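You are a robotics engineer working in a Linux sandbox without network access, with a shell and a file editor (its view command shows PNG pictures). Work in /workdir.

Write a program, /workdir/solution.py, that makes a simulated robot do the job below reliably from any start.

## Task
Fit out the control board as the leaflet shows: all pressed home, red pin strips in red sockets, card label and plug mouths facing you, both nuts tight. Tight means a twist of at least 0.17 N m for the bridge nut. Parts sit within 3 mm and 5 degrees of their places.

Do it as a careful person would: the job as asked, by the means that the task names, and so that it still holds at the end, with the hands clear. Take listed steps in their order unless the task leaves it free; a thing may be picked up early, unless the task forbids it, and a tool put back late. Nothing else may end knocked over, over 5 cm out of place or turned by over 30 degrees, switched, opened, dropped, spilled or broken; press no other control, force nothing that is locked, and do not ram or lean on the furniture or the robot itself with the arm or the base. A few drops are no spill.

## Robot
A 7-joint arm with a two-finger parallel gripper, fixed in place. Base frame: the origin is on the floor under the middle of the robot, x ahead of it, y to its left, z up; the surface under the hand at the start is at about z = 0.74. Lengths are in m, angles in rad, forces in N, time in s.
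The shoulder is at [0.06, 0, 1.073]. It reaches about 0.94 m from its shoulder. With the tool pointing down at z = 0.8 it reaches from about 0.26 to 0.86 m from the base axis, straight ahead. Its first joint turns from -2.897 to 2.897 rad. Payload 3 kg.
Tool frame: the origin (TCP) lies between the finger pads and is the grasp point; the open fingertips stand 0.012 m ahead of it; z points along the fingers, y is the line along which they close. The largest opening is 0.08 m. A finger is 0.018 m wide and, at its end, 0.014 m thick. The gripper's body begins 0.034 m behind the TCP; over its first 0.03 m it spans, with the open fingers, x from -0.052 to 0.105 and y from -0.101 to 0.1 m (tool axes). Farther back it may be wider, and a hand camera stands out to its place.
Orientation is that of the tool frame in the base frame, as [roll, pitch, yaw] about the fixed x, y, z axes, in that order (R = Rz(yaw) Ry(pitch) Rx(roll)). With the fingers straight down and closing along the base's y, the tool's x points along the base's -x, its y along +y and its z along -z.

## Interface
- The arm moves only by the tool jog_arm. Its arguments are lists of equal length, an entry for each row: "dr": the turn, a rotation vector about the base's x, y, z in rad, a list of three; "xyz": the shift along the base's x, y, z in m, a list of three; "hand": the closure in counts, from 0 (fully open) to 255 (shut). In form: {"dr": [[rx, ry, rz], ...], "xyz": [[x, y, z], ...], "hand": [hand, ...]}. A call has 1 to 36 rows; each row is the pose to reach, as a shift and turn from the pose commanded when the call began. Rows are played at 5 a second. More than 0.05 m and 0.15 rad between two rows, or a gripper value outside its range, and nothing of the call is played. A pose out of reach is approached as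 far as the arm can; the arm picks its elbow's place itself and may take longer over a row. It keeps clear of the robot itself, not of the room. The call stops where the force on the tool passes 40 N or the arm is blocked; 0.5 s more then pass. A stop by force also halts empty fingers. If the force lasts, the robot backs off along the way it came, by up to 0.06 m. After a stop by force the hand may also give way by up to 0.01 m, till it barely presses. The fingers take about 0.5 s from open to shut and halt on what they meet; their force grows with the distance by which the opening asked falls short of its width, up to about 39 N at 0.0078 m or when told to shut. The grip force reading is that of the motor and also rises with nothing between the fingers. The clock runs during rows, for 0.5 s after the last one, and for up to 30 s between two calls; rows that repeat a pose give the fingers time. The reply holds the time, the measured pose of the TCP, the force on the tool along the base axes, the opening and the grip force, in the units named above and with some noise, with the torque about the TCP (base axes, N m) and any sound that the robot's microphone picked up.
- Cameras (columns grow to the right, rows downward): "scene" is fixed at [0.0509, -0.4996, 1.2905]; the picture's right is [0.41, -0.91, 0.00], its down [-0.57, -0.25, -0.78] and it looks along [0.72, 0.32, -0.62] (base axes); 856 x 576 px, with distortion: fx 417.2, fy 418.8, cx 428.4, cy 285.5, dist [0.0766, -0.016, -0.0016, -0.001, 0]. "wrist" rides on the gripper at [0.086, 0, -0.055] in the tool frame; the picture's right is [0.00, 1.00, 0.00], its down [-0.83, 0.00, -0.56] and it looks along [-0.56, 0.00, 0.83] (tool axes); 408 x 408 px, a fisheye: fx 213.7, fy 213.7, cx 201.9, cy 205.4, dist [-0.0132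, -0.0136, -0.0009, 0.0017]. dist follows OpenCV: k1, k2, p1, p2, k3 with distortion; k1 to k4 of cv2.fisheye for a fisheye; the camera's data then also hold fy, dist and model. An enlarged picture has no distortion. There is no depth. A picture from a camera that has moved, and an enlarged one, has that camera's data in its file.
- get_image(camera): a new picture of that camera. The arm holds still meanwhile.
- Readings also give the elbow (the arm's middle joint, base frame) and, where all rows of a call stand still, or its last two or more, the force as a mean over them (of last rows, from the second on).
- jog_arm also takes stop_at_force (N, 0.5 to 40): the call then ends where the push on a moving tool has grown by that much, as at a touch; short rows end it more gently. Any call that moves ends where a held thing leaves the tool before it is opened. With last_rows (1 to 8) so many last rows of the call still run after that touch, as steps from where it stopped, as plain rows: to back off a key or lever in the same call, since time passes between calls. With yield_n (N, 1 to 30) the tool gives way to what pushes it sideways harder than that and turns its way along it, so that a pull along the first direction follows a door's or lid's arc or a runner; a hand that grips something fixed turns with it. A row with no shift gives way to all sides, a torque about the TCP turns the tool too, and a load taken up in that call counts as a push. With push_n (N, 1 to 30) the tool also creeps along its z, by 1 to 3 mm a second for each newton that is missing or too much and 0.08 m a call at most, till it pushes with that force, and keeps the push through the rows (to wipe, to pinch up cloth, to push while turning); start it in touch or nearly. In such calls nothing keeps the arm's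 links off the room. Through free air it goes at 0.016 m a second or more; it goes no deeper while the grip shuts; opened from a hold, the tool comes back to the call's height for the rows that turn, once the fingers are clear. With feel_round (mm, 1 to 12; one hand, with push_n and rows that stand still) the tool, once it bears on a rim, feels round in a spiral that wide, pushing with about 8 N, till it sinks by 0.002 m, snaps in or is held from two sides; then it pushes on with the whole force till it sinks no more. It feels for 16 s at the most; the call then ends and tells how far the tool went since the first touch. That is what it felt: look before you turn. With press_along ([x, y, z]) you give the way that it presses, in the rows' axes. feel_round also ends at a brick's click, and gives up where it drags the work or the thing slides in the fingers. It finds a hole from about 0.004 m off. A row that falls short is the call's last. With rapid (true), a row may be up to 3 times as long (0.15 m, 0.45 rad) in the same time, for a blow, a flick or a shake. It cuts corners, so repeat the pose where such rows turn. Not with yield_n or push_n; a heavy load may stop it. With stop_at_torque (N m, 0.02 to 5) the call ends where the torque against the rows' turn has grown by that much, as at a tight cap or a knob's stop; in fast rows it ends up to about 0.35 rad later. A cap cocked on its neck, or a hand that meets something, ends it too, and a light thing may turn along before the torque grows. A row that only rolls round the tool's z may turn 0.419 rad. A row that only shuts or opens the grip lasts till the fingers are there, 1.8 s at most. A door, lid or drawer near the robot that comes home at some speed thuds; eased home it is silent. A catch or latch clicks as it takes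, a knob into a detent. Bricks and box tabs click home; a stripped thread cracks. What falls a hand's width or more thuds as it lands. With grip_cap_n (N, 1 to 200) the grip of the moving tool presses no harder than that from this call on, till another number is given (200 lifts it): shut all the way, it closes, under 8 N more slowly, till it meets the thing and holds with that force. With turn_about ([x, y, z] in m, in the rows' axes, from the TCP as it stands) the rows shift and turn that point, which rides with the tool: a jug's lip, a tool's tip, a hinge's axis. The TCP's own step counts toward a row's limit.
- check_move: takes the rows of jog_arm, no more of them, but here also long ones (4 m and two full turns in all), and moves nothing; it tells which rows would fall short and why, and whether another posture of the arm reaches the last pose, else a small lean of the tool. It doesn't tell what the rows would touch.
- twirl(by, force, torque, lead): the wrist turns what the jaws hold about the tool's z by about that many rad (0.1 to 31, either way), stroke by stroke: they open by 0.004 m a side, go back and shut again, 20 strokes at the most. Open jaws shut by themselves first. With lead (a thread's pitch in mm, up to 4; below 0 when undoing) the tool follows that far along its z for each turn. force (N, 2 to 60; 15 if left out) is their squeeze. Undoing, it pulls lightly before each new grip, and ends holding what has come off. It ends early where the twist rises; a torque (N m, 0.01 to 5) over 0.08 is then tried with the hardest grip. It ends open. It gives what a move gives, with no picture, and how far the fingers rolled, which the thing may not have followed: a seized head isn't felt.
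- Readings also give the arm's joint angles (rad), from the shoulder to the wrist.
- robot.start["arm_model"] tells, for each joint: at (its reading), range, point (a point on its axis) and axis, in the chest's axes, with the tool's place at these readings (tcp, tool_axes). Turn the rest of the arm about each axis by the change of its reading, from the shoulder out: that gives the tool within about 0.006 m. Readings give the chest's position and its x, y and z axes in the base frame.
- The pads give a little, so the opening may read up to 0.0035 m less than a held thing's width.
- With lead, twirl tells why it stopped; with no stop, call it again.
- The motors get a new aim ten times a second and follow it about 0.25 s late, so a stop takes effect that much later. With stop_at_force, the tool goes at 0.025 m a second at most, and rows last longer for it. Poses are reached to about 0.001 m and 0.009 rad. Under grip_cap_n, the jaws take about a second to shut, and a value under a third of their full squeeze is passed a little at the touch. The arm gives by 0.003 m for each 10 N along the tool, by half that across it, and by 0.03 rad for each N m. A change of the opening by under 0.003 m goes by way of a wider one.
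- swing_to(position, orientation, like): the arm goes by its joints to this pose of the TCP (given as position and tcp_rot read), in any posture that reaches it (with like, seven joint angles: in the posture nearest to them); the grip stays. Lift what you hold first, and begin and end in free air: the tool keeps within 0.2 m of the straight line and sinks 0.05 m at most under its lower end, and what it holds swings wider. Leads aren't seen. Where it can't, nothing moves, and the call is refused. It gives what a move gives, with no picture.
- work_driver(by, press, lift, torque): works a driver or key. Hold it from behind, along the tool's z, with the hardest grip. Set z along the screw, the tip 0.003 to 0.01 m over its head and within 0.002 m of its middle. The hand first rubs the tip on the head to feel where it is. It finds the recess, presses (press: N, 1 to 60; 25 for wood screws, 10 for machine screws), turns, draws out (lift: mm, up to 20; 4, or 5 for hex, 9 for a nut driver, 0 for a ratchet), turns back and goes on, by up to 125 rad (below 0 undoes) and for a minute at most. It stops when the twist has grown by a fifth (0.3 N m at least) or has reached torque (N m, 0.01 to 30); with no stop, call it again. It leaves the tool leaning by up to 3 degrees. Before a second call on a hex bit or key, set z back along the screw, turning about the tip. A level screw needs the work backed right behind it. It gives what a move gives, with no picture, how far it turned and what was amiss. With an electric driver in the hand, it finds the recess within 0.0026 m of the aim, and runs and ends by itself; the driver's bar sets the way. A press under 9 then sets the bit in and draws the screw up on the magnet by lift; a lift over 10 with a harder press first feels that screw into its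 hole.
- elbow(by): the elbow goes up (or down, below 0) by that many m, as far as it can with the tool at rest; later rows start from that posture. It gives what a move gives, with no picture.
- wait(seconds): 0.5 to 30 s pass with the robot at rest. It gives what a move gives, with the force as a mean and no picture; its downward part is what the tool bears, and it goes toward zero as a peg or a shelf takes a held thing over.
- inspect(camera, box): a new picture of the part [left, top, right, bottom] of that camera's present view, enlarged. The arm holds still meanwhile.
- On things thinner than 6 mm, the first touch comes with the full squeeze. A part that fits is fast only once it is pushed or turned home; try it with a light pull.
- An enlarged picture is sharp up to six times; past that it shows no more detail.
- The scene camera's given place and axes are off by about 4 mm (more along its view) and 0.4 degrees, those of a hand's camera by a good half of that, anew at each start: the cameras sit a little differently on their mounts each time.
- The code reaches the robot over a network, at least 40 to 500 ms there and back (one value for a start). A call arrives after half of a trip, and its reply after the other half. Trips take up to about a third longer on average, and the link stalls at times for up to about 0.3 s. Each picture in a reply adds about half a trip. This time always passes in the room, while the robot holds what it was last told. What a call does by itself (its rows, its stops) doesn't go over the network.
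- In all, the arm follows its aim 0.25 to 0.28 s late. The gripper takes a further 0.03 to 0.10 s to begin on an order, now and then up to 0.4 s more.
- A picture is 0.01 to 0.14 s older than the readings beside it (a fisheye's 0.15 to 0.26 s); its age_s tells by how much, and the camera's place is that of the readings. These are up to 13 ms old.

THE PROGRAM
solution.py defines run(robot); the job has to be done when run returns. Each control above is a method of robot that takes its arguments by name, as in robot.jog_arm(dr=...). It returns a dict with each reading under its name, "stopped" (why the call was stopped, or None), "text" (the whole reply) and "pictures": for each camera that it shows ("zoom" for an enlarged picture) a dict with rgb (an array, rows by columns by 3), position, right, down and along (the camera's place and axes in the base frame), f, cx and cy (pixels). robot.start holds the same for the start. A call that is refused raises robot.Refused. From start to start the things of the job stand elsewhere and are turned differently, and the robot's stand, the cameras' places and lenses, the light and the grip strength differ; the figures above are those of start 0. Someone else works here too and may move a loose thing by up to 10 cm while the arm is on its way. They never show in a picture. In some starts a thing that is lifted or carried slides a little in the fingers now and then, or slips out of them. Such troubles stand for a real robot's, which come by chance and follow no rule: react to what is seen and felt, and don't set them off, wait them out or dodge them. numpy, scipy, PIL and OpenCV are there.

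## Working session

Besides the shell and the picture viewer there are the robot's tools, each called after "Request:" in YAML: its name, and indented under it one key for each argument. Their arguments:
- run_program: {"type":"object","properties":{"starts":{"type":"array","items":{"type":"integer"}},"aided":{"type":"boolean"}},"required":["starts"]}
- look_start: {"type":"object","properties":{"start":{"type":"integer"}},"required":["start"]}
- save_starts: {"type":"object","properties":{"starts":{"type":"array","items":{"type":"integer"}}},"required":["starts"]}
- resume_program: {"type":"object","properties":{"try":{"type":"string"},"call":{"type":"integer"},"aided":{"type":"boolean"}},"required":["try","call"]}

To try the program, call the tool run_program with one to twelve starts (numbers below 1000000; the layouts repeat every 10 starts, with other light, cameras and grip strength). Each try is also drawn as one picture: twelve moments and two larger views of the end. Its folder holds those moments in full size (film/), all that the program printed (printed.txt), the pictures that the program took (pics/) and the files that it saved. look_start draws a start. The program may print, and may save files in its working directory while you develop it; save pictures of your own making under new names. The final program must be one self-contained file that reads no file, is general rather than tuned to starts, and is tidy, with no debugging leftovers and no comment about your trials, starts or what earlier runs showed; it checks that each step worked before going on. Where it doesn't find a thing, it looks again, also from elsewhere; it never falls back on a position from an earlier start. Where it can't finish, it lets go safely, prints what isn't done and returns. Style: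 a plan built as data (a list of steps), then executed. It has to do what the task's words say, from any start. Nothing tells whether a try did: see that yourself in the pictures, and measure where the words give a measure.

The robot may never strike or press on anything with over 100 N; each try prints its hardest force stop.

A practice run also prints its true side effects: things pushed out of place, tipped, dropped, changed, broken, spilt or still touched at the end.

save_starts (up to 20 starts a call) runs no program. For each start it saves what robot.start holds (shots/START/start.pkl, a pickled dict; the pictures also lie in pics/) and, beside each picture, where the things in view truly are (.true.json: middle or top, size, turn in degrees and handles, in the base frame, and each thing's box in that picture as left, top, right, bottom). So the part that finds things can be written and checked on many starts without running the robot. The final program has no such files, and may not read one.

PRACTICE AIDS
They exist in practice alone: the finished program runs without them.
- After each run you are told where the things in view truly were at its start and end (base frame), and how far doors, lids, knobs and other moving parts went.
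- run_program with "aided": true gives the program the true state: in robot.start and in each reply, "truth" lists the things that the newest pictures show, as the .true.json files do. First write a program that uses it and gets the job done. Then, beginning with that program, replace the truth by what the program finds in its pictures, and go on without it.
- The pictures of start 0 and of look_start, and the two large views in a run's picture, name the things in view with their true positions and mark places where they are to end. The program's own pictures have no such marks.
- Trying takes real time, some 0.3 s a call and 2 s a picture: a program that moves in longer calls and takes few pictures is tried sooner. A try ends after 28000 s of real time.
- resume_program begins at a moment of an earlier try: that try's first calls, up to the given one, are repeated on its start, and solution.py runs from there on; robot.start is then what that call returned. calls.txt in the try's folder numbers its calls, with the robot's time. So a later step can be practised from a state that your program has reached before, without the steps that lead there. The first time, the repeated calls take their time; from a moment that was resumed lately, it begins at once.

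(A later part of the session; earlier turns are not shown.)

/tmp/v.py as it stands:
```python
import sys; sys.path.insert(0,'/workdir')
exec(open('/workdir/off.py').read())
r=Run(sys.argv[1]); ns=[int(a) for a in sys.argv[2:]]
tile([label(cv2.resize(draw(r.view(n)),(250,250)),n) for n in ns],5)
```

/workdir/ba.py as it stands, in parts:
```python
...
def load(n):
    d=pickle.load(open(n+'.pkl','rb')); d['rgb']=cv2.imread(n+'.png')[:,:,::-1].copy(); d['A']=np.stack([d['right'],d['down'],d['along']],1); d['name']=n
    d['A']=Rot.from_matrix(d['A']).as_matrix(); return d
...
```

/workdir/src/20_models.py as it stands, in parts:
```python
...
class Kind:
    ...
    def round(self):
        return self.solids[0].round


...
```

```bash
cd /workdir; cat src/60_plan.py
```

```text
# ---------------------------------------------------------------- choosing grips

CLEARANCE, RELEASE = 0.8 * MM, 3 * MM
JAW_ROOM = {5 * MM: 0, 3 * MM: 0.6, 1.8 * MM: 1.6}  # between each open pad and the thing, and what that costs
SAFE_COVER = 0.42   # the share of a thing that has to be between the pads lest an askew squeeze flip it away
EASY_FIT, EASY_TURN, EASY_CARRY, DARING = 3, 9.2, 6, 30  # what a move may cost


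@lru_cache(None)
def profile(kind, axis):
    """A kind seen along one of its axes: a grid of points, and how far it extends each way at each of them."""
    corners, across = kind.shape.corners, np.arange(3) != axis
    lines = [spaced(a, b, kind.shape.step / 3) if keep else [0] for a, b, keep in zip(corners.min(0), corners.max(0), across)]
    points = np.stack(np.meshgrid(*lines), -1).reshape(-1, 3)
    lo, hi = np.full(len(points), np.inf), np.full(len(points), -np.inf)
    for solid in kind.solids:
        middle, half = (solid.lo + solid.hi) / 2, (solid.hi - solid.lo) / 2
        inside = (np.abs(points - middle) <= half)[:, across].all(1)
        depth = np.full(len(points), half[axis])
        if solid.round and axis < 2:
            depth = np.sqrt(np.maximum(half[0] ** 2 - (points - middle)[:, 1 - axis] ** 2, 0))
        lo[inside] = np.minimum(lo, middle[axis] - depth)[inside]
        hi[inside] = np.maximum(hi, middle[axis] + depth)[inside]
    return points[hi > lo], lo[hi > lo], hi[hi > lo]


@dataclass
class Pinch:
    """How the pads meet a kind when the tool stands at G in the kind's frame."""
    G: np.ndarray
    area: float = 0.0           # of the smaller of the two contacts, in mm squared
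    width: float = 0.0
    centre: np.ndarray = None   # of the contacts

    @classmethod
    def at(cls, kind, G):
        axis = np.abs(G[:3, 1]).argmax()
        points, lo, hi = profile(kind, axis)
        x, z = ((points - G[:3, 3]) @ G[:3, [0, 2]]).T
        outside = np.maximum(np.abs(x) - PAD.hi[0], np.maximum(z - PAD.hi[2], PAD.lo[2] - z))
        near, under = outside < 0.7 * MM, outside < 0
        if not under.any() or z.min() < PALM.hi[2] + 5 * MM:
            return cls(G)
        bottom, top = lo[near].min(), hi[near].max()
        touched = min(under & (hi > top - 0.6 * MM), under & (lo < bottom + 0.6 * MM), key=np.count_nonzero)
        if not touched.any() or top - bottom > WIDEST - 12 * MM:
            return cls(G)
        G = G.copy()
        G[axis, 3] = (bottom + top) / 2
        return cls(G, np.count_nonzero(touched) * (kind.step / 3) ** 2, top - bottom, points[touched].mean(0))


def closing_along(axis, degrees):
    """The tool's attitude in a kind's frame when it closes along one of the kind's axes and is turned about it."""
    return np.roll(np.eye(3), axis - 1, 0) @ turn("y", degrees)


@lru_cache(None)
def pinches(kind, axis, degrees):
    """The fullest pinch at each offset along the pads."""
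    R = closing_along(axis, degrees)
    extent = (kind.shape.corners - kind.shape.middle) @ R
    reach = min(extent[:, 0].max(), 0.06)
    found = []
    for offset in np.linspace(-1, 1, 9) * reach:
        depths = np.arange(extent[:, 2].min() + 3 * MM, extent[:, 2].max() + 6 * MM, MM) - FINGERTIP
        options = [Pinch.at(kind, pose(R, kind.shape.middle + R @ [offset, 0, depth])) for depth in depths]
        fullest = max(option.area for option in options)
        found += [option for option in options if option.area > 0.97 * fullest][:1]
    return found


@dataclass
class Move:
    """Take a thing, which has the pose start once the jaws have shut, and bring it to the pose goal."""
    thing: Thing
    start: np.ndarray
    pinch: Pinch
    opening: float
    goal: np.ndarray
    way: str    # into its "socket", into a "holder", onto the "table", or by a "drag" or a "rake"
    cost: float = 0.0


def tilt_of(R):
    return degrees_between(R[:3, 2], -UP)


def levered(tool, share):
    """A leaning tool, leant further by a share of the stroke that prises a thing out."""
    return tool @ pose(turn("y", share * 18))


def safe_lean(kind, R, hinge):
    """How far a kind that stands in attitude R may lean about a level hinge and still drop back on its feet."""
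    corners = (kind.shape.corners - kind.shape.middle) @ R.T
    feet = corners[corners[:, 2] < corners[:, 2].min() + MM]
    return 0.62 * np.degrees(np.arctan2(np.abs(feet @ np.cross(hinge, UP)).max(), -feet[0, 2]))


def breadth(thing, tool):
    """The opening that just spans a thing."""
    return 2 * np.abs(apply(inverse(tool) @ thing.T, thing.kind.shape.corners)[:, 1]).max()


def attitudes(thing, axes):
    """Ways to shut the jaws on a thing: its pose afterwards, the closing axis and the tool's turn about that."""
    spins = (0,)
    if thing.kind.round:
        spins = (heading(thing.T[2]) + 90,) if 30 < thing.tilt < 150 else range(0, 180, 15)
    for spin, axis in itertools.product(spins, axes):
        T = thing.T @ pose(turn("z", spin))
        closing = T[:3, axis]
        if abs(closing[2]) * np.ptp(thing.kind.shape.corners[:, axis]) < MM and abs(closing[2]) < 0.45:
            T = turned(T, least_turn(closing, closing * [1, 1, 0]), thing.middle)
        for degrees in range(0, 360, 3):
            if abs(closing[2]) < 0.45 and tilt_of(T[:3, :3] @ closing_along(axis, degrees)) < 56:
                yield T, axis, degrees


def carrying(kind):
    """The cost of a grip that only has to carry the thing."""
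    return lambda pinch: np.inf if pinch.area < 8 else (
        16 / np.sqrt(pinch.area) + 2 * norm(pinch.centre - kind.shape.middle) / kind.shape.radius)


def spare_place(world, chain, thing, start, G, opening):
    """A pose on the bare table for a thing that was taken up from the pose start, with the tool at G in its frame."""
    heights = world.heights(thing)
    for spot, yaw in itertools.product(world.free_spots(thing), (0, 180, 90, -90)):
        goal = resting(thing.kind, turn("z", yaw - yaw_of(start @ G)) @ start[:3, :3], spot)
        lift = max(CLEARANCE - hand_gap(goal @ G, heights, finger_points(0, opening)), 0)
        clear = heights.gap(apply(goal, thing.kind.shape.cloud), heights.wide) > -2 * MM
        if clear and lift < 8 * MM and chain.reaches(goal @ G, heights):
            return shifted(goal, lift * UP)
    return None


class Planner:
    """Finds the next move that brings a thing nearer to its seat on the board."""

    def __init__(self, world, chain):
        self.world, self.chain = world, chain
        self.seat, self.reached, self.prospects, self.chosen = None, {}, {}, []

    def next_move(self, things, seat):
        """The simplest move for one of some like things; failing all, one that clears a neighbour away.

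        A tactic that was chosen three times in a row comes last.
        """
        self.seat, self.reached, self.prospects = seat, {}, {}
        tactics = [(self.direct, EASY_FIT), (self.stand_up, EASY_TURN), (self.restage, EASY_CARRY), (self.drag, EASY_CARRY),
                   (self.direct, DARING), (self.stand_up, DARING), (self.restage, DARING), (self.prise, DARING),
                   (self.snatch, DARING)]
        for tactic, limit in sorted(tactics, key=lambda tactic: self.chosen[-3:] == [tactic] * 3):
            for thing in things:
                fitting = bool(self.world.caught(thing)) == (tactic == self.prise)
                if fitting and (move := tactic(thing, self.world.heights(thing), limit)):
                    self.chosen.append((tactic, limit))
                    return move
        for other in sorted(self.world.loose, key=lambda other: norm(other.middle - things[0].middle)):
            if other not in things and norm(other.middle - things[0].middle) < other.kind.shape.radius + 0.07:
                if move := self.restage(other, self.world.heights(other), DARING, onward=False):
                    return move
        return None

    def reaches(self, T, heights):
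        if self.chain.spare(T) < 0:
            return False
        key = (np.round(T[:3, :3] * 10).astype(int).tobytes(), np.round(T[:3, 3] / 0.02).astype(int).tobytes())
        if key not in self.reached:
            self.reached[key] = self.chain.reaches(T, heights) and self.chain.posture(shifted(T, 0.05 * UP)) is not None
        return self.reached[key]

    def promising(self, kind, T, heights):
        """Whether there is an easy move for a thing that was set down so."""
        thing = Thing(kind, pose(settled(kind, T), T[:3, 3]), True)
        key = np.round(thing.T * 500).astype(int).tobytes()
        if key not in self.prospects:
            self.prospects[key] = self.direct(thing, heights, EASY_FIT) or self.stand_up(thing, heights, EASY_TURN)
        return self.prospects[key]

    def options(self, thing, heights, axes, goals, worth):
        """Grips that seem to leave room for the hand, each with its goals, the cheapest first."""
        options, shape = [], thing.kind.shape
        for (T, axis, degrees), flip in itertools.product(attitudes(thing, axes), (0, 180)):
            G = pose(closing_along(axis, degrees) @ turn("z", flip), shape.middle)
            if self.chain.spare(T @ G) > -shape.radius and heights.gap(apply(T @ G, BODY_POINTS)) > -shape.radius:
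                cost, ends = tilt_of(T @ G) / 25, sorted(goals(T, G), key=lambda end: end[0])
                options += [(cost + ends[0][0] + worth(pinch), cost, T, pinch.G @ pose(turn("z", flip)), pinch.width, ends)
                            for pinch in pinches(thing.kind, axis, degrees) if ends]
        return sorted(options, key=lambda option: option[0])

    def search(self, thing, heights, limit, way, axes, goals, worth, look_ahead=False):
        """The cheapest move to one of goals(T, G), which are (cost, pose); worth(pinch) is a grip's cost."""
        kind, best = thing.kind, None
        clearance = CLEARANCE if thing.tilt > 45 else 2 * CLEARANCE
        for least, base, T, G, width, ends in self.options(thing, heights, axes, goals, worth):
            if least > limit - 0.2 * bool(best):
                break
            span = breadth(thing, T @ G)
            if span > WIDEST - 10 * MM:
                continue
            gaps = {room: hand_gap(T @ G, heights, finger_points(width, span + 2 * room)) for room in JAW_ROOM}
            room = next(room for room in JAW_ROOM if min(gaps[room], clearance) > min(max(gaps.values()), clearance) - 0.3 * MM)
            G = inverse(T) @ shifted(T @ G, max(clearance - gaps[room], 0) * UP)
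            base += JAW_ROOM[room]
            if base + ends[0][0] + worth(Pinch.at(kind, G)) > limit or not self.reaches(T @ G, heights):
                continue
            for extra, goal in ends:
                gap = hand_gap(goal @ G, heights, finger_points(width, width + 2 * RELEASE))
                pinch = Pinch.at(kind, inverse(goal) @ shifted(goal @ G, max(CLEARANCE - gap, 0) * UP))
                if (base + extra + worth(pinch) < limit and self.reaches(goal @ pinch.G, heights)
                        and hand_gap(T @ pinch.G, heights, finger_points(pinch.width, span + 2 * room)) > CLEARANCE / 2
                        and (not look_ahead or self.promising(kind, goal, heights))):
                    limit = base + extra + worth(pinch)
                    best = Move(thing, T, pinch, span + 2 * room, goal, way, limit)
                    break
        return best

    def direct(self, thing, heights, limit):
        """Straight into the socket, with a full grip across the thing's depth."""
        kind = thing.kind
        seats = [self.seat @ pose(turn("z", spin)) for spin in range(0, 360, 30 if kind.round else 360 if kind.handed else 180)]
        length = np.ptp(kind.shape.corners[:, 0])
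        fullest = min(pinches(kind, 1, 180), key=lambda pinch: abs(pinch.G[0, 3])).area

        def goals(_, G):
            return [(tilt_of(G) / 10, seat) for seat in seats if tilt_of(G) < (1 if kind in (NUT, BRIDGE) else 25)]

        def worth(pinch):
            if pinch.area < 0.4 * fullest or abs(pinch.centre[0]) > 0.17 * length:
                return np.inf
            return 4 * max(1 - pinch.area / fullest, 0) + 13 * abs(pinch.centre[0]) / length

        return self.search(thing, heights, limit, "socket", [1], goals, worth) if thing.tilt < 60 else None

    def stand_up(self, thing, heights, limit):
        """Turn a lying thing over: onto its feet, into a holder in a tray, or at least part of the way."""
        if thing.tilt < 45:
            return None
        kind, spots = thing.kind, list(itertools.islice(self.world.free_spots(thing), 2))
        holding = bool(kind.holders) and thing.tilt < 135
        seats = [shifted(T, -depth * UP) @ pose(turn("z", spin)) for T, depth in self.world.holders(kind) for spin in (0, 180)
                 if heights.at(apply(T, kind.shape.corners * [1, 1, 0])).max() < T[2, 3] + 1.5 * MM]
        downs = [down for down in kind.downs if degrees_between(down, -UP) < (1 if holding else thing.tilt - 40)]

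        def goals(T, G):
            closing, found = T[:3, :3] @ G[:3, 1], []
            level = least_turn(closing, closing * [1, 1, 0]) @ T[:3, :3]
            for down in [level @ down for down in downs if abs(down @ G[:3, 1]) < 0.1 and level[2] @ down < 0.8]:
                R, hinge = least_turn(down, -UP) @ level, unit(np.cross(down, -UP))
                for lean in np.arange(0, 10 if holding else safe_lean(kind, R, hinge), 3):
                    leaning = rotmat(-np.radians(lean) * hinge) @ R
                    tool = leaning @ G[:3, :3]
                    cost = lean / 4 + tilt_of(tool) / 25 + degrees_between(R[:, 2], UP) / 90
                    if tilt_of(tool) > (42 if tool[2, 0] < 0 else 55):
                        continue
                    if holding:
                        found += [(cost, seat @ pose(R.T @ leaning)) for seat in seats]
                    else:
                        found += [(cost + abs(yaw) / 200 + k, resting(kind, turn("z", yaw - yaw_of(tool)) @ leaning, spot))
                                  for k, spot in enumerate(spots) for yaw in (0, 45, -45, 90, -90)]
            return found

        return self.search(thing, heights, limit, "holder" if holding else "table", range(3), goals, carrying(kind), holding)

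    def restage(self, thing, heights, limit, onward=True):
        """Lay a thing on the bare table, the thin card on a perch; if it is to go onward, where it can be taken the right way."""
        kind, spots = thing.kind, itertools.islice(self.world.free_spots(thing), 3)
        if kind.holders and thing.tilt < 45:
            return None
        if kind is CARD:
            spots = self.world.perches()
        stages = [(k, resting(kind, turn("z", yaw) @ settled(kind, thing.T), spot))
                  for k, spot in enumerate(spots) for yaw in range(0, 360, 30)]
        stages = [(k, T) for k, T in stages if heights.gap(apply(T, kind.shape.cloud), heights.far) > -13 * MM
                  and inset_in(self.world.table, apply(T, kind.shape.corners)).min() > 0.06]

        def goals(_, G):
            return [(k / 2 + abs(wrapped(yaw_of(stage @ G))) / 200, stage) for k, stage in stages]

        look_ahead = onward and (thing.tilt < 45 or limit < DARING)
        return self.search(thing, heights, limit, "table", range(3), goals, carrying(kind), look_ahead)

    def prise(self, thing, heights, limit):
        """Take a thing that is caught in a tray with the hand so low that its heel can bear on that tray; each time another way."""
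        moves = []
        for (T, axis, degrees), flip in itertools.product(attitudes(thing, (1, 0)), (0, 180)):
            tool = T @ pose(closing_along(axis, degrees) @ turn("z", flip), thing.kind.shape.middle)
            if abs(np.degrees(np.arcsin(tool[2, 0])) - 52) > 1.5 or self.world.floor(apply(tool, HEEL)) <= self.world.level:
                continue
            span = breadth(thing, tool)
            tool = shifted(tool, (CLEARANCE - hand_gap(tool, heights, finger_points(span, span + 8 * MM))) * UP)
            pinch = Pinch.at(thing.kind, inverse(T) @ tool)
            if carrying(thing.kind)(pinch) < limit and self.reaches(tool, heights) and self.reaches(levered(tool, 1), heights):
                moves.append(Move(thing, T, pinch, span + 8 * MM, spare_place(self.world, self.chain, thing, T, pinch.G, span), "table"))
        moves = [move for move in moves if move.goal is not None]
        return moves[(self.world.caught(thing) - 1) % len(moves)] if moves else None

    def snatch(self, thing, heights, limit):
        """Take a thing that is nearly out of reach any way at all and lay it on the bare table, or else rake it nearer."""
        cloud, outward = apply(thing.T, thing.kind.shape.cloud), unit((thing.middle - self.chain.points[0]) * [1, 1, 0])

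        def grip(lean_x, lean_y, yaw, *offset):
            T = pose(rotmat(np.radians([lean_x, lean_y, 0])) @ downward(yaw), thing.middle) @ pose(p=np.array(offset) * MM)
            local = apply(inverse(T), cloud)
            between = (np.abs(local[:, 0]) < PAD.hi[0]) & (local[:, 2] > PAD.lo[2]) & (local[:, 2] < PAD.hi[2])
            return T, between, local[between, 1], breadth(thing, T) + 6 * MM

        def cost(values):
            T, between, across, opening = grip(*values)
            fingers, body = apply(T, finger_points(0, opening)[::3]), apply(T, BODY_POINTS)
            sunk = np.r_[heights.at(fingers, heights.near) - fingers[:, 2], heights.at(body, heights.wide) - body[:, 2]]
            beyond = -values[4] * MM * T[:3, 1] @ outward > 6 * MM
            faults = (np.clip(sunk / MM + 1.5, 0, 3).sum() / 10 + max(-self.chain.spare(T), 0) / MM
                      + max(opening - WIDEST, 0) / MM + 50 * max((0.2 if beyond else SAFE_COVER) - between.mean(), 0))
            if faults or not self.reaches(T, heights):
                return limit + 1 + faults
            askew = np.degrees(np.arccos(min(np.abs(T[:3, 1] @ thing.T[:3, :3]).max(), 1)))
            return (2 / between.mean() + askew / 10 + abs(across.mean()) / (10 * MM) + 6 * abs(T[2, 1])
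                    + 3 * ramp(self.chain.spare(T), 6 * MM, 0))

        bounds = [(-55, 55), (-55, 55), (-180, 180), (-14, 14), (-30, 30), (-20, 8)]
        best = differential_evolution(cost, bounds, strategy="rand1bin", maxiter=110, popsize=11, recombination=0.9, tol=0, polish=False)
        if best.fun > limit:
            return None
        tool, between, across, opening = grip(*best.x)
        if between.mean() < SAFE_COVER:
            return self.rake(thing, heights, tool, opening, -np.sign(across.mean()) * unit(tool[:3, 1] * [1, 1, 0]))
        start = shifted(thing.T, -across.mean() * tool[:3, 1])
        pinch = Pinch(inverse(start) @ tool, between.sum(), np.ptp(across))
        goal = spare_place(self.world, self.chain, thing, start, pinch.G, opening)
        return None if goal is None else Move(thing, start, pinch, opening, goal, "table", max(best.fun, EASY_CARRY))

    def rake(self, thing, heights, tool, opening, inward):
        """Draw a thing along with the inside of one open finger, veering toward the fingertip so that it stays on the pad."""
        cloud, fingers, tipward = apply(thing.T, thing.kind.shape.cloud), finger_points(opening), unit(tool[:3, 2] * [1, 1, 0])
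        for length, veer in itertools.product((33, 24, 15), (0.2, 0.1, 0, -0.2, -0.4)):
            way = np.outer(np.arange(3, length + 1, 3) * MM, unit(inward + veer * tipward))
            if (all(hand_gap(shifted(tool, shift), heights, fingers) > 0 for shift in way)
                    and heights.gap(cloud + way[:, None], heights.near).min() > -MM):
                return Move(thing, thing.T, Pinch(inverse(thing.T) @ tool), opening, shifted(thing.T, way[-1]), "rake")
        return None

    def drag(self, thing, heights, limit):
        """Slide a flat thing under the shut fingertips to where the jaws fit round it."""
        cloud, tips = apply(thing.T, thing.kind.shape.cloud), finger_points(0)
        if np.ptp(cloud[:, 2]) > 9 * MM:
            return None
        over = np.r_[thing.middle[:2], cloud[:, 2].max() + FINGERTIP]
        tools = [pose(downward(yaw), over) @ pose(p=(x * MM, y * MM, 0))
                 for x, y in sorted(itertools.product((0, -3.5, 3.5, -7, 7), (0, -6, 6, -12, 12)), key=lambda at: np.hypot(*at))
                 for yaw in sorted(range(-180, 180, 15), key=abs)]
        tools = [T for T in tools if hand_gap(T, heights, tips) > 2 * MM and self.reaches(T, heights)]
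        ring = np.array([radius * MM * bearing(a) for radius in range(12, 40, 3) for a in range(0, 360, 10)])
        ways = [np.outer(np.arange(3, length + 1, 3) * MM, bearing(a)) for length in (12, 21, 30, 45, 60) for a in range(0, 360, 15)]
        ways = [way for way in ways if heights.gap(cloud + way[:, None]).min() > -MM
                and heights.gap(cloud + way[-1], heights.near) > -MM]
        ways.sort(key=lambda way: np.mean(heights.at(thing.middle + way[-1] + ring) > thing.middle[2]) + norm(way[-1]))
        for way in ways[:40:2] if tools else ():
            tool = next((T for T in tools if all(hand_gap(shifted(T, shift), heights, tips) > 2 * MM for shift in way[::-2])), None)
            goal = shifted(thing.T, way[-1])
            if tool is not None and self.restage(Thing(thing.kind, goal, True), heights, limit - 0.5):
                return Move(thing, thing.T, Pinch(inverse(thing.T) @ tool), 0, goal, "drag")
        return None
```

```bash
cd /workdir; cut -c1-220 runs/035_start107/log.txt | grep -v "swing\|travel" | awk '$1>1050 && $1<1480' | grep -v "nut s-" | head -70; python /tmp/calls.py 035_start107 1150 1192 | cut -c1-220; grep -h "radio\|stick" runs/035_start107/log.txt | awk '$1<1300' | grep -v "; radio\|; memory st" | cut -c1-160
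```

```text
1056.6  43.5 p185  over s131 e0.96 c0.96 l137 dinf [ 0.07  0.25 -0.  ] no truth
1061.7  43.5 p185   off 0.5 -> 0.5 [-0.2  0.3 -0. ]
1068.2  43.5 p185  took 18.4 [ 1.23  0.   -0.26]
1079.2  43.5 p185   push 2  [257.5 256.6 1.9|87.4 0.1 -91.6] d [-0.1  0.2 -2.7] [-0.   0.1  1.5] 
1081.5  43.5 p185   off 0.0 -> 0.9 [ 0.2 -0.2 -0. ]
1091.5  43.8 p187 identify [ 400. -300.    3.] [186, 187] yellow fuse s272 e0.95 c0.98 l284 dinf (391.8 -302.7 1.4|-86.1 0.3 -77.8);
1091.5  44.1 p187 MOVE holder yellow fuse (391.8 -302.7 2.2|-87.5 -0.0 -77.8) -> [ 730. -196.] [x y12 p51>y0 p-36 a17 w19.1 o29.1 c7.9]
1097.9  44.2 p188  over s157 e0.99 c1.00 l159 dinf [-1.02 -0.17  0.  ] no truth
1104.2  44.2 p188   off 0.1 -> 1.2 [-0.1 -0.1  0.3]
1110.7  44.2 p188  took 17.2 [-0.08  0.    0.35]
1121.1  44.3 p189  load s118 e0.94 c0.99 l112 dinf [0.   0.01 1.41] [118, 119, -31, -31, -39]  no truth
1126.0  44.3 p189   push 4  [-96.6 235.6 11.8|0.2 0.1 76.1] d [-0.3 -0.1 -2. ] [-1.2  0.4  3.4] 
1127.4  44.3 p189   push 1  [-96.8 235.6 8.6|0.1 0.2 76.0] d [ 0.2  0.  -3.1] [-0.3  0.   0.1] 
1132.6  44.3 p189   push 4  [-99.1 237.4 12.4|-0.1 -0.2 76.1] d [ 0.6 -0.2 -1.2] [-0.7  0.5  3.1] 
1134.0  44.4 p189   push 1  [-98.6 237.3 12.2|-0.3 -0.2 76.0] d [-0.5  0.  -0.2] [-0.4  0.1  1.9] 
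1139.2  44.4 p189   push 4  [-96.5 236.6 5.9|0.1 -0.1 75.7] d [ 0.2 -0.3 -8.7] [-0.3  0.5  1.9] 
1140.9  44.4 p189   push 2 y1 [-95.9 235.6 6.1|-0.0 -0.1 75.8] d [-0.8  0.8  0.2] [-0.2  0.5  2.7] 
1143.3  44.4 p189   off 0.0 -> 1.1 [-0.2  0.1 -0.1]
1155.2  44.7 p191 identify [ 730. -196.   16.] [190, 191] yellow fuse s187 e0.93 c0.89 l175 dinf (729.8 -196.0 7.1|-0.8 1.5 -88.7);
1155.2  44.8 p191 MOVE socket yellow fuse (729.8 -196.0 7.1|-0.8 1.5 -88.7) -> [599.  18.] [y y-89 p2>y-166 p0 a198 w5.4 o15.7 c0.5]
1164.5  44.9 p192  over s21 e0.96 c0.39 l54 dinf [-0.05 -0.01  0.  ] no truth
1170.6  44.9 p192   off 2.5 -> 0.5 [-0.1 -0.1  0.1]
1176.5  44.9 p192  weight 1.84
1176.5  44.9 p192    ! jog_arm  stopped in row 7: the force on the tool changed by as much as was asked; the commanded pose now lies on the row's line, as far alo [0.1, 0.5, -0.9]
1178.3  44.9 p192  CAUGHT
1185.8  44.9 p192 TROUBLE in take it is caught in its tray s21 e0.96 c0.39 l54 dinf
1185.8  44.9 p192 STEP TROUBLE it is caught in its tray
1226.2  45.6 p216 swept 193
1271.9  51.7 p236 identify [ 620. -342.   17.] [217, 223] memory card s370 e0.98 c0.89 l378 d318 (614.6 -347.8 4.3|-6.5 -0.0 -75.7);
1271.9  51.9 p236 identify [ 635. -409.   19.] [218, 224] memory stick s290 e0.80 c0.92 l218 dinf (630.8 -406.9 7.7|89.3 -3.7 72.9);
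1271.9  52.0 p236 identify [ 792. -493.    9.] [229, 230]
1271.9  52.2 p236 identify [ 726. -269.   13.] [219, 231] plug s404 e0.95 c0.97 l374 d110 (728.0 -285.0 10.4|-89.4 -0.2 9.7);
1271.9  52.4 p236 identify [ 661. -411.   13.] [220, 225] memory stick s322 e0.91 c0.92 l222 dinf (673.1 -419.9 8.4|-90.6 -3.6 73.1);
1271.9  52.7 p236 identify [ 539. -380.    9.] [226, 228] radio module s370 e0.85 c0.97 l447 d100 (542.0 -381.7 16.8|-180.0 -0.6 157.4);
1271.9  52.9 p236 identify [ 692. -152.    9.] [221, 232] plug s277 e0.90 c0.94 l219 d102 (696.1 -162.8 6.4|89.6 1.1 -148.2);
1271.9  53.2 p236 identify [ 670. -147.    9.] [222, 235] plug s30 e0.37 c0.73 l293 d53 (666.1 -150.9 17.0|141.6 75.6 -74.4); radio module s-228 e0.29 c0.30 l425 d5 ;
1271.9  53.5 p236 identify [ 647. -143.    9.] [227, 236] plug s341 e0.95 c0.91 l305 d93 (654.4 -142.8 0.4|-0.0 -0.0 128.9);
1271.9  53.7 p236 identify [ 863. -320.    9.] [233, 234] radio module s-140 e0.23 c0.58 l496 d2 (868.4 -320.3 -0.4|19.4 -2.7 -108.6);
1271.9  56.8 p236    ! jog_arm thud  [0.4, -0.2, -0.2]
1297.5  57.3 p242 identify [ 630. -462.    9.] [237, 241]
1297.5  57.3 p242 identify [ 838. -472.    9.] [238, 242]
1297.5  57.4 p242 identify [ 797. -444.    9.] [239, 240]
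1297.5  61.5 p242 surveyed; missing ['yellow fuse']
1297.5  61.5 p242 STEP TROUBLE not in sight
1341.9  62.2 p266 swept 243
1376.2  67.8 p276 identify [ 709. -330.   13.] [267, 268] yellow fuse s226 e0.93 c0.92 l235 dinf (707.5 -318.8 6.0|89.0 -0.6 0.9);
1376.2  67.9 p276 identify [460.  57.   9.] [271, 274]
1376.2  67.9 p276 identify [483.  63.   9.] [272, 275]
1376.2  68.0 p276 identify [505.  69.   9.] [273, 276]
1376.2  68.0 p276 identify [ 863. -320.    9.] [269, 270]
1376.2  68.2 p276 surveyed; missing []
1376.2  69.6 p276 MOVE drag yellow fuse (707.5 -318.8 6.2|87.5 0.0 0.9) -> [ 729. -340.] [z y0 p0>y0 p0 a0 w0.0 o0.0 c0.0]
1385.8  69.6 p277  over s114 e0.95 c0.95 l125 dinf [ 0.09 -0.03 -0.  ] no truth
1391.5  69.6 p277   push 4  [-43.8 359.8 21.0|179.9 -0.0 -14.1] d [ 1.4 -0.5 -1.4] [-0.5  0.2  3.4] 
1396.3  69.6 p277   push 1  [-57.8 385.3 21.3|179.8 -0.1 -14.1] d [-0.7 -0.9  0. ] [-0.1  0.2  1.4] 
1404.9  70.0 p279 identify [ 729. -349.    7.] [278, 279] yellow fuse s262 e0.96 c0.97 l264 dinf (729.2 -339.4 5.5|-88.0 0.7 -179.3);
1404.9  70.7 p279 MOVE table yellow fuse (729.2 -339.4 6.2|-87.5 -0.0 -179.3) -> [ 409. -300.] [x y91 p-0>y1 p-0 a50 w19.1 o29.1 c2.8]
1412.3  70.7 p280  over s113 e0.98 c0.93 l111 dinf [-0.31  0.2  -0.  ] no truth
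1417.2  70.7 p280   off 0.8 -> 0.8 [ 0.4 -0.   0. ]
1423.9  70.7 p280  took 18.2 [-0.29  0.    0.02]
1436.2  70.7 p280   push 2  [239.6 258.1 2.1|-87.7 0.1 -103.5] d [ 0.3 -0.6 -1.6] [-0.1  0.4  1.6] 
1438.6  70.8 p280   off 0.0 -> 0.7 [-0.1 -0.1 -0.3]
1448.0  71.0 p282 identify [ 400. -300.    3.] [281, 282] yellow fuse s236 e0.91 c0.95 l246 dinf (409.8 -299.8 2.1|-89.0 -0.6 91.7);
1448.0  71.6 p282 MOVE holder yellow fuse (409.8 -299.8 2.2|-87.5 0.0 91.7) -> [724. 284.] [x y-178 p51>y0 p-36 a16 w19.1 o29.1 c7.9]
1461.0  71.6 p283  over s157 e0.99 c1.00 l159 dinf [ 0.63 -0.01 -0.  ] no truth
1466.2  71.7 p283   off 1.1 -> 1.1 [ 0.2 -0.3  0. ]
1472.6  71.7 p283  took 17.2 [-0.17  0.    0.1 ]
672 1150.5 jog_a n14 d[-37.8 1.4 116.8] r36 h175 -> [ 678.9 -194.3 171.1] [180 0 180] F[0.2, 0.2, -0.5] o24.9 g0 
673 1152.1 jog_a n5 d[ 0. 0. -45.4] r0 h175 -> [ 678.6 -194. 125.6] [ 180 0 -180] F[0.28, 0.07, -0.3] o24.9 g0 
675 1154.2 jog_a n7 d[ 68.8 119. -0.4] r0 h175 -> [747.9 -76.6 125.1] [180 0 180] F[0.3, -1.0, 0.3] o24.9 g0 
676 1155.2 jog_a n2 d[0. 0. 0.] r0 h175 -> [747.9 -76. 125.2] [ 180 0 -180] F[-0.09, -0.01, 0.03] o24.9 g0 
678 1159.7 jog_a n17 d[ -17.1 -120.9 45.4] r89 h205 -> [ 730.4 -197.2 170.5] [180 -2 91] F[-0.1, -0.1, -0.5] o15.0 g0 
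679 1161.1 swing -> [ 729.9 -196.7 170. ] [-180 -1 91] F[0.7, -0.3, -0.2] o15.0 g0 
680 1162.3 jog_a n3 d[0.1 0.2 2.2] r0 h205 -> [ 730.1 -196.5 172.3] [-180 -1 91] F[0.1, -0.25, 0.17] o15.0 g0 
681 1164.5 jog_a n8 d[-1.000e-01 0.000e+00 -1.155e+02] r0 h205 -> [ 730.2 -195.7 56.5] [180 -2 92] F[0.18, 0.18, -0.12] o15.0 g0 
683 1166.0 jog_a n4 d[0. 0. 0.] r0 h205 -> [ 730.3 -195.8 56.7] [180 -2 92] F[-0.24, -0.23, -0.01] o15.0 g0 
684 1169.4 jog_a n14 d[ -0.2 -0.4 -29.8] r0 h205 stop_a=4 -> [ 730.2 -197.1 27.7] [-180 -1 91] F[0.16, 0.06, 0.21] o15.0 g0 
685 1170.6 jog_a n3 d[ 0. 0. -0.9] r0 h205 -> [ 730. -196.7 25.7] [-180 -1 91] F[-0.1, -0.09, 0.1] o15.0 g0 
686 1171.9 jog_a n3 d[0. 0. 0.] r0 h255 grip_c=200 -> [ 730.3 -196.7 26.3] [-180 -1 92] F[0.3, -0.01, 1.26] o4.7 g27 
687 1174.3 jog_a n9 d[ 0. 0. 12.] r0 h255 -> [ 729.5 -196.8 38.2] [-180 -1 91] F[0.18, -0.49, -1.59] o4.8 g27 
688 1176.5 jog_a n8 d[0. 0. 0.] r0 h255 -> [ 729.5 -196.8 38.3] [-180 -1 91] F[0.32, -0.28, -1.84] o4.8 g27 
689 1178.3 jog_a n7 d[ 0.1 0. -12. ] r0 h255 stop_a=4 -> [ 730.3 -197.2 27.7] [-180 -1 91] F[-0.01, -0.45, 0.05] o4.8 g28 stopped in row 7: the force on the tool changed by as much a
690 1184.4 jog_a n3 d[0. 0. 0.] r0 h205 grip_c=200 -> [ 730.4 -197.2 27.8] [-180 -1 91] F[0.44, -0.08, -0.2] o5.0 g0 
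691 1185.8 jog_a n4 d[-0.4 0.7 11.1] r0 h205 -> [ 729.7 -196.8 38.7] [-180 -1 91] F[0.3, -0.5, -1.4] o5.0 g0 
692 1187.0 jog_a n3 d[0. 0. 0.] r0 h205 -> [ 729.6 -196.6 38.4] [-180 -1 91] F[0.27, -0.23, -1.68] o5.0 g0 
693 1189.6 jog_a n10 d[ 0. 0. 30.] r0 h205 grip_c=200 -> [ 729.6 -196.4 68.4] [-180 -1 91] F[0.04, 0.11, 0.07] o5.1 g0 
 181.6  12.2 p94 identify [ 587. -374.   19.] [60, 66] memory stick s212 e0.88 c0.89 l160 dinf (581.2 -374.9 4.7|0.0 -0.0 -91.2);
 181.6  18.3 p94 identify [ 548. -180.   13.] [51, 76] radio module s337 e0.85 c0.84 l432 d30 (544.7 -177.6 3.9|-2.1 -0.5 -163.8); nut s108 e0.27 c0.97 l275 din
1271.9  51.9 p236 identify [ 635. -409.   19.] [218, 224] memory stick s290 e0.80 c0.92 l218 dinf (630.8 -406.9 7.7|89.3 -3.7 72.9);
1271.9  52.4 p236 identify [ 661. -411.   13.] [220, 225] memory stick s322 e0.91 c0.92 l222 dinf (673.1 -419.9 8.4|-90.6 -3.6 73.1);
1271.9  52.7 p236 identify [ 539. -380.    9.] [226, 228] radio module s370 e0.85 c0.97 l447 d100 (542.0 -381.7 16.8|-180.0 -0.6 157.4);
1271.9  53.7 p236 identify [ 863. -320.    9.] [233, 234] radio module s-140 e0.23 c0.58 l496 d2 (868.4 -320.3 -0.4|19.4 -2.7 -108.6);
```

```bash
cd /workdir; cat > /tmp/stuck.py <<'E'
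import sys, pickle, numpy as np, glob
def pickles(f):
    out=[]
    with open(f,'rb') as h:
        while True:
            try: out.append(pickle.load(h))
            except EOFError: return out
for d in sorted(glob.glob('/workdir/runs/03[1-9]*')):
    try: C=pickles(d+'/calls.pkl')
    except Exception: continue
    for i,c in enumerate(C):
        n,k=c['call']
        if n=='jog_arm' and 80*(1-k['hand'][1]/255)>c['opening']*1000+3:
            print(d[-12:],i+1,c['clock'],'asked %.1f got %.1f'%(80*(1-k['hand'][1]/255),c['opening']*1000),'n',k['hand'][0],c['gripper_force'],np.round(np.array(c['position'])*1000-[0,0,740],1),str(c['stopped'])[:50])
E
python /tmp/stuck.py | cut -c1-170 | head -60; python /tmp/v.py 035_start107 189 190 191 192 195 196 197 198 199 200 218 224 220 225 226
```

```text
/034_start26 117 345.8 asked 36.1 got 6.7 n 3 0.1 [412.    3.8  60.7] stopped in row 1: the force on the tool passed its
/034_start26 118 352.0 asked 36.1 got 6.8 n 3 0.0 [412.1   3.7  60.7] None
/034_start26 119 354.8 asked 36.1 got 7.4 n 10 0.1 [409.8   4.1  89. ] None
035_start107 690 1184.4 asked 15.7 got 5.0 n 3 0.0 [ 730.4 -197.2   27.8] None
035_start107 691 1185.8 asked 15.7 got 5.0 n 4 0.0 [ 729.7 -196.8   38.7] None
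035_start107 692 1187.0 asked 15.7 got 5.0 n 3 0.2 [ 729.6 -196.6   38.4] None
035_start107 693 1189.6 asked 15.7 got 5.1 n 10 0.0 [ 729.6 -196.4   68.4] None
035_start107 694 1193.8 asked 80.0 got 5.1 n 18 0.1 [ 429.3 -484.4  360.5] None
035_start107 695 1194.7 asked 80.0 got 5.1 n 2 0.0 [ 429.5 -484.5  360.5] None
035_start107 701 1198.6 asked 80.0 got 5.4 n 14 0.1 [430.9 -70.3 361.6] None
035_start107 703 1201.2 asked 80.0 got 5.4 n 3 0.0 [429.2 -69.9 362.3] None
035_start107 704 1202.2 asked 80.0 got 5.4 n 2 0.2 [430.7 -70.5 360.7] None
```

View /tmp/a.png

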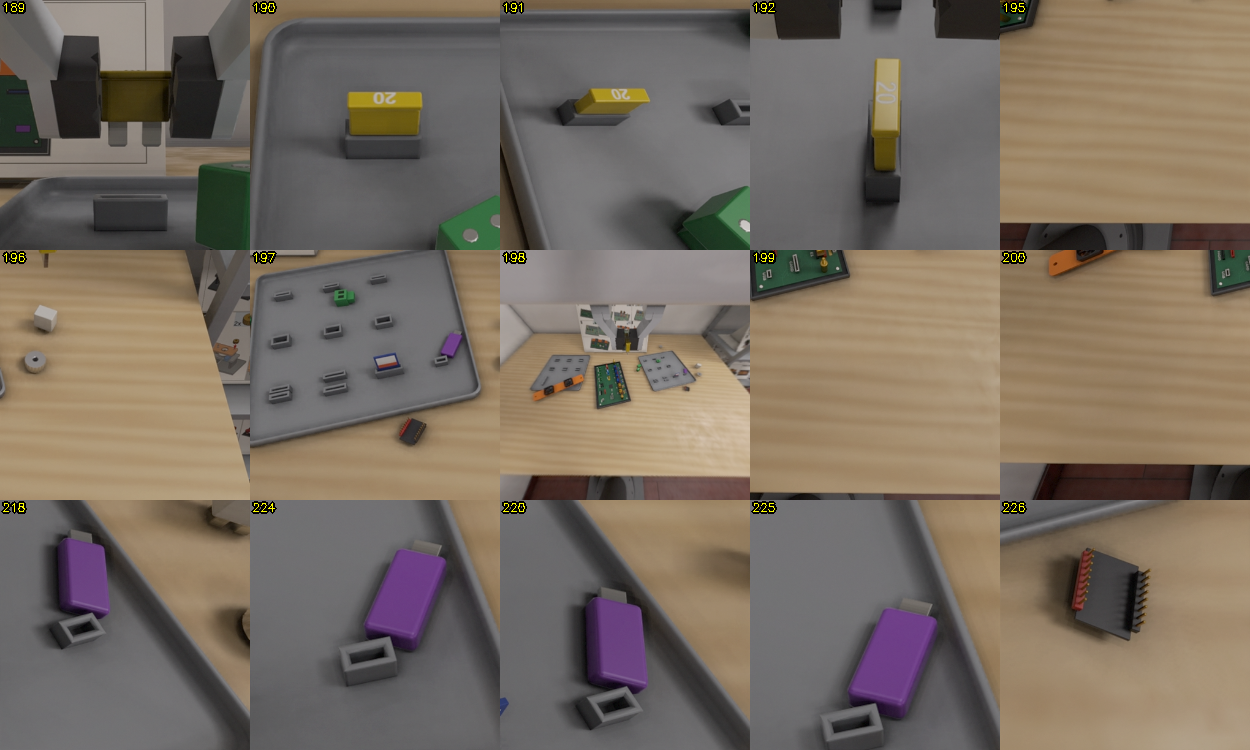

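```bash
cd /workdir; for a in "102 1830 2150" "106 1780 2130" "109 1990 2260"; do set -- $a; echo "== $1"; cut -c1-200 runs/035_start$1/log.txt | grep -v "swing\|travel\|identify\|swept\|TROUBLE in" | awk -v a=$2 -v b=$3 '$1>a && $1<b'; done
```

```text
== 102
1833.7  80.8 p211  took 15.5 [-0.12  0.   -0.7 ]
1839.9  80.9 p212  load s54 e0.83 c0.55 l110 dinf [0.   0.   0.68] [54, 54, 54, -14, -14]  no truth
1839.9  81.0 p212  fixture s745 e0.87 c0.81 l459 dinf [0.25 1.15]
1844.0  81.0 p212   push 6 y1 [15.9 -43.2 18.7|0.1 -0.1 -0.1] d [-0.3  0.4 -4.1] [-1.5  0.2  4. ] 
1844.0  81.0 p212    ! jog_arm snap  [0.2, -0.9, 18.3]
1847.4  81.0 p212   push 18 y1 [16.1 -43.0 12.8|0.6 0.1 -0.1] d [ 0.  -0.3 -5.9] [-1.1 -0.3 15.4] snap
1849.7  81.0 p212   push 2 y1 [16.1 -43.0 12.9|0.3 0.2 -0.1] d [0.1 0.  0.1] [2.1 0.3 3.7] 
1860.6  81.0 p212   push 6 y1 [15.8 -44.5 55.6|-180.0 -0.2 179.9] d [0. 0. 0.] [-0.8  0.   5.6] 
1863.2  81.0 p212   push 18 y1 [15.8 -44.7 55.5|179.7 -0.2 180.0] d [-0.2  0.  -0.1] [-1.6  0.2 16.7] 
1865.1  81.1 p212   push 2 y1 [16.2 -46.1 55.4|-179.8 -0.1 180.0] d [-1.5 -0.3 -0.1] [1.3 0.5 4.5] 
1867.7  81.1 p212  top True
1867.7  81.1 p213 FITTED relay True s119 e0.88 c0.79 l115 dinf [15.6 -44.9 13.8|-4.0 1.4 -0.3] tight s121 e0.95 c0.81 l95 dinf no truth
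1867.7  81.1 p213 === STEP 16 fan bridge
1881.0  81.5 p217 examined fan bridge s4052 e0.89 c0.93 l1782 dinf (500.2 122.7 -0.7|0.3 -0.1 84.0)
1881.0  83.2 p217 MOVE socket fan bridge (500.2 122.7 -0.7|0.3 -0.1 84.0) -> [688.  99.] [y y84 p-0>y-95 p0 a140 w39.7 o54.1 c1.8]
1891.6  83.3 p218  over s1533 e0.92 c0.95 l598 dinf [-0.02  0.12  0.  ] no truth
1900.0  83.3 p218 STEP TROUBLE the grip on the fan bridge failed
1944.3  90.3 p242 surveyed; missing []
1962.2  90.6 p246 examined fan bridge s3766 e0.90 c0.96 l1656 dinf (501.0 122.8 -0.9|0.4 -0.1 84.1)
1962.2  91.3 p246 MOVE table fan bridge (501.0 122.8 -0.9|0.4 -0.1 84.1) -> [400. 300.] [y y84 p-0>y54 p0 a140 w39.7 o54.1 c2.2]
1969.4  91.4 p247  over s1521 e0.91 c0.94 l598 dinf [-0.2   0.07  0.  ] no truth
1977.5  91.4 p247 STEP TROUBLE the grip on the fan bridge failed
2025.5  99.0 p271 surveyed; missing []
2046.6  99.4 p275 examined fan bridge s4097 e0.90 c0.95 l1818 dinf (500.8 122.8 -0.8|0.5 -0.1 84.0)
2046.6  99.5 p275 MOVE socket fan bridge (500.8 122.8 -0.8|0.5 -0.1 84.0) -> [688.  99.] [y y84 p-0>y-95 p0 a140 w39.7 o54.1 c1.8]
2053.6  99.6 p276  over s1532 e0.92 c0.94 l598 dinf [-0.08  0.01  0.  ] no truth
2062.3  99.6 p276 STEP TROUBLE the grip on the fan bridge failed
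2107.6 106.8 p300 surveyed; missing []
2127.5 107.2 p304 examined fan bridge s4118 e0.90 c0.95 l1816 dinf (501.7 122.6 -1.0|0.3 -0.0 84.0)
2127.5 107.3 p304 MOVE socket fan bridge (501.7 122.6 -1.0|0.3 -0.0 84.0) -> [688.  99.] [y y84 p-0>y-95 p0 a140 w39.7 o54.1 c1.8]
2134.1 107.3 p305  over s1538 e0.91 c0.94 l599 dinf [-0.31  0.16  0.  ] no truth
2146.1 107.4 p305  took 39.8 [-0.14  0.    0.74]
== 106
1786.4  57.4 p178  over s82 e0.91 c0.65 l103 dinf [-0.08 -0.1   0.  ] no truth
1799.6  57.4 p178  took 15.6 [ 0.05  0.   -0.3 ]
1807.9  57.5 p179  load s67 e0.89 c0.58 l108 dinf [ 0.   -0.    1.33] [67, 67, 68, -24, -24]  no truth
1807.9  57.5 p179  fixture s780 e0.74 c0.91 l464 dinf [ 0.08 -0.52]
1812.7  57.6 p179   push 6 y1 [16.2 -44.4 20.3|0.2 -0.0 -0.0] d [-0.2 -0.4 -2.3] [-1.  -0.5  4.7] 
1812.7  57.6 p179    ! jog_arm snap  [-1.3, -0.5, 16.5]
1816.3  57.6 p179   push 18 y1 [15.1 -44.2 13.0|0.1 -0.2 0.0] d [-1.2  0.2 -7.3] [-1.3  0.1 14.8] snap
1818.8  57.6 p179   push 2 y1 [15.0 -44.2 13.1|0.1 -0.0 0.1] d [0.  0.  0.1] [1.  0.1 3.5] 
1830.8  57.6 p179   push 6 y1 [15.8 -43.9 55.0|-179.9 0.3 179.7] d [-0.1  0.1  0. ] [-0.   0.2  5.9] 
1833.7  57.6 p179   push 18 y1 [15.9 -43.9 54.9|-179.9 0.0 179.7] d [ 0.1  0.  -0.1] [-1.2  0.2 17. ] 
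1835.7  57.6 p179   push 2 y1 [15.0 -43.6 55.2|-179.9 -0.4 179.7] d [-0.9  0.3  0.3] [ 1.1 -0.2  4.3] 
1838.5  57.6 p179  top True
1838.5  57.7 p180 FITTED relay True s129 e1.00 c0.83 l94 dinf [16.3 -44.1 13.6|0.3 -1.8 0.3] tight s129 e0.99 c0.83 l95 dinf no truth
1838.5  57.7 p180 === STEP 16 fan bridge
1854.3  58.1 p184 examined fan bridge s3630 e0.87 c0.86 l1876 dinf (509.8 215.5 7.4|-21.0 -0.0 90.7)
1854.3  60.6 p184 MOVE table fan bridge (509.8 215.5 7.4|-21.0 -0.0 90.7) -> [390. 310.] [y y91 p-0>y-59 p0 a84 w39.7 o47.6 c5.0]
1864.2  60.7 p185  over s1569 e0.91 c0.95 l589 dinf [ 0.05  0.   -0.  ] no truth
1866.3  60.8 p185    ! jog_arm  stopped in row 12: the force on the tool changed by as much as was asked; the commanded pose now lies on the row's line, as far al [0.1, 0.2, 0.1]
1869.5  60.8 p185 STEP TROUBLE something is in the hand's way: stopped in row 12: the force on the tool changed by as much as was asked; the commanded pose now lies on the row's lin
1920.4  68.4 p209 surveyed; missing []
1945.0  68.8 p213 examined fan bridge s3637 e0.87 c0.87 l1889 dinf (509.7 215.8 7.4|-20.9 -0.0 90.3)
1945.0  69.2 p213 MOVE table fan bridge (509.7 215.8 7.4|-20.9 -0.0 90.3) -> [390. 310.] [y y90 p-0>y-60 p0 a84 w39.7 o47.6 c5.0]
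1952.9  69.3 p214  over s1563 e0.90 c0.95 l588 dinf [ 0.04  0.05 -0.  ] no truth
1958.7  69.4 p214   off 1.1 -> 1.1 [0.  0.6 0. ]
1965.9  69.4 p214  took 39.1 [0.3  0.   0.04]
1981.5  69.5 p214   push 2  [-108.9 350.7 0.1|-0.1 0.0 -63.0] d [ 0.3  0.1 -2. ] [0.2 0.  0.7] 
2002.6  70.1 p218 examined fan bridge s4277 e0.89 c0.91 l1952 dinf (391.1 311.3 -0.4|0.3 0.1 -59.9)
2002.6  70.2 p218 MOVE socket fan bridge (391.1 311.3 -0.4|0.3 0.1 -59.9) -> [518.   7.] [y y-60 p0>y3 p0 a140 w39.7 o54.1 c1.8]
2009.4  70.3 p219  over s1528 e0.92 c0.94 l595 dinf [ 0.   -0.07 -0.  ] no truth
2015.4  70.3 p219    ! jog_arm  stopped in row 1: the force on the tool passed its limit at 40 N (the readings are from after the stop); the commanded pose is now [-0.2, 0.3, 0.1]
2016.4  70.3 p219 STEP TROUBLE stopped in row 1: the force on the tool passed its limit at 40 N (the readings are from after the stop); the commanded pose is now the measured one
2069.0  77.1 p243 surveyed; missing []
2091.4  77.5 p247 examined fan bridge s4575 e0.89 c0.95 l1934 dinf (390.9 311.7 -0.3|0.1 -0.0 120.3)
2091.4  77.5 p247 MOVE socket fan bridge (390.9 311.7 -0.3|0.1 -0.0 120.3) -> [518.   7.] [y y120 p-0>y3 p0 a140 w39.7 o54.0 c1.8]
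2099.8  77.7 p248  over s1533 e0.92 c0.95 l563 dinf [ 0.07  0.01 -0.  ] no truth
2112.9  77.7 p248  took 39.2 [0.95 0.   0.22]
2123.7  77.9 p249  load s1183 e0.93 c0.94 l332 dinf [-0.  -0.   0.4] [1183, 1186, 1194, 930, 876]  no truth
2123.7  77.9 p249  fixture s1595 e0.67 c0.74 l1154 dinf [0.13 0.34]
== 109
1991.2 103.2 p255  took 15.9 [ 1.22  0.   -0.3 ]
2002.8 103.4 p256  load s51 e0.88 c0.56 l89 dinf [-0.   -0.    0.65] [51, 52, 52, -11, -10]  no truth
2002.8 103.4 p256  fixture s662 e0.93 c0.81 l416 dinf [ 0.32 -1.09]
2007.0 103.4 p256   push 6 y1 [15.7 -44.6 19.8|0.1 0.1 0.2] d [-0.2  0.  -2.1] [-0.7 -0.4  4.5] 
2007.0 103.4 p256    ! jog_arm snap  [-1.3, -0.1, 18.0]
2010.4 103.4 p256   push 18 y1 [16.0 -44.5 13.1|0.3 0.1 0.1] d [ 0.  -0.3 -6.7] [-1.  -0.3 15.1] snap
2012.7 103.4 p256   push 2 y1 [16.0 -44.6 13.1|-0.1 0.1 0.2] d [0.1 0.  0. ] [ 1.2 -0.4  3.8] 
2023.7 103.5 p256   push 6 y1 [15.2 -43.5 55.5|179.9 0.1 179.7] d [-0.1  0.1  0. ] [-1.1 -0.2  5.6] 
2026.4 103.5 p256   push 18 y1 [15.3 -43.5 55.4|179.9 0.0 179.7] d [ 0.  -0.1 -0.1] [-1.4 -0.5 17.2] 
2028.2 103.5 p256   push 2 y1 [15.3 -44.9 55.6|-179.6 0.0 179.7] d [-1.4  0.   0.2] [1.5 0.2 4.2] 
2030.8 103.5 p256  top True
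2030.8 103.6 p257 FITTED relay True s118 e0.97 c0.79 l95 dinf [15.7 -43.8 13.3|2.8 1.3 1.2] tight s122 e0.99 c0.80 l95 dinf no truth
2030.8 103.6 p257 === STEP 16 fan bridge
2049.5 104.4 p261 examined fan bridge s4403 e0.90 c0.91 l2032 dinf (468.3 402.3 -0.5|-0.1 0.0 81.3)
2049.5 107.0 p261 MOVE table fan bridge (468.3 402.3 -0.5|-0.1 0.0 81.3) -> [450.   0.] [y y81 p0>y21 p-0 a36 w39.7 o54.0 c3.5]
2061.9 107.1 p262  over s1118 e0.92 c0.91 l547 dinf [0.   0.08 0.  ] no truth
2067.2 107.1 p262   off 2.2 -> 2.2 [ 0.2 -0.2  0. ]
2074.0 107.1 p262  took 39.1 [0.64 0.   0.6 ]
2080.0 107.2 p262    ! jog_arm  stopped in row 6: the held thing left the tool; the commanded pose is now the measured one [-0.2, 0.8, 0.0]
2081.7 107.2 p262 STEP TROUBLE something is in the hand's way: stopped in row 6: the held thing left the tool; the commanded pose is now the measured one
2128.9 114.5 p286 surveyed; missing []
2151.9 114.9 p290 examined fan bridge s4359 e0.89 c0.92 l1964 dinf (449.4 -8.0 -0.4|0.0 -0.0 24.4)
2151.9 115.0 p290 MOVE socket fan bridge (449.4 -8.0 -0.4|0.0 -0.0 24.4) -> [701.  48.] [y y24 p-0>y-90 p0 a140 w39.7 o54.0 c1.8]
2157.3 115.1 p291  over s1529 e0.94 c0.97 l550 dinf [-0.    0.04 -0.  ] no truth
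2165.9 115.1 p291 STEP TROUBLE the grip on the fan bridge failed
2213.6 122.2 p315 surveyed; missing []
2238.8 122.6 p319 examined fan bridge s3964 e0.90 c0.88 l1919 dinf (448.8 -7.4 -0.4|0.2 0.1 24.6)
2238.8 122.7 p319 MOVE socket fan bridge (448.8 -7.4 -0.4|0.2 0.1 24.6) -> [701.  48.] [y y25 p0>y-90 p0 a140 w39.7 o54.1 c1.8]
2245.0 122.7 p320  over s1534 e0.94 c0.97 l550 dinf [-0.02  0.01 -0.  ] no truth
2257.4 122.8 p320  took 39.9 [-0.7   0.    0.43]
```

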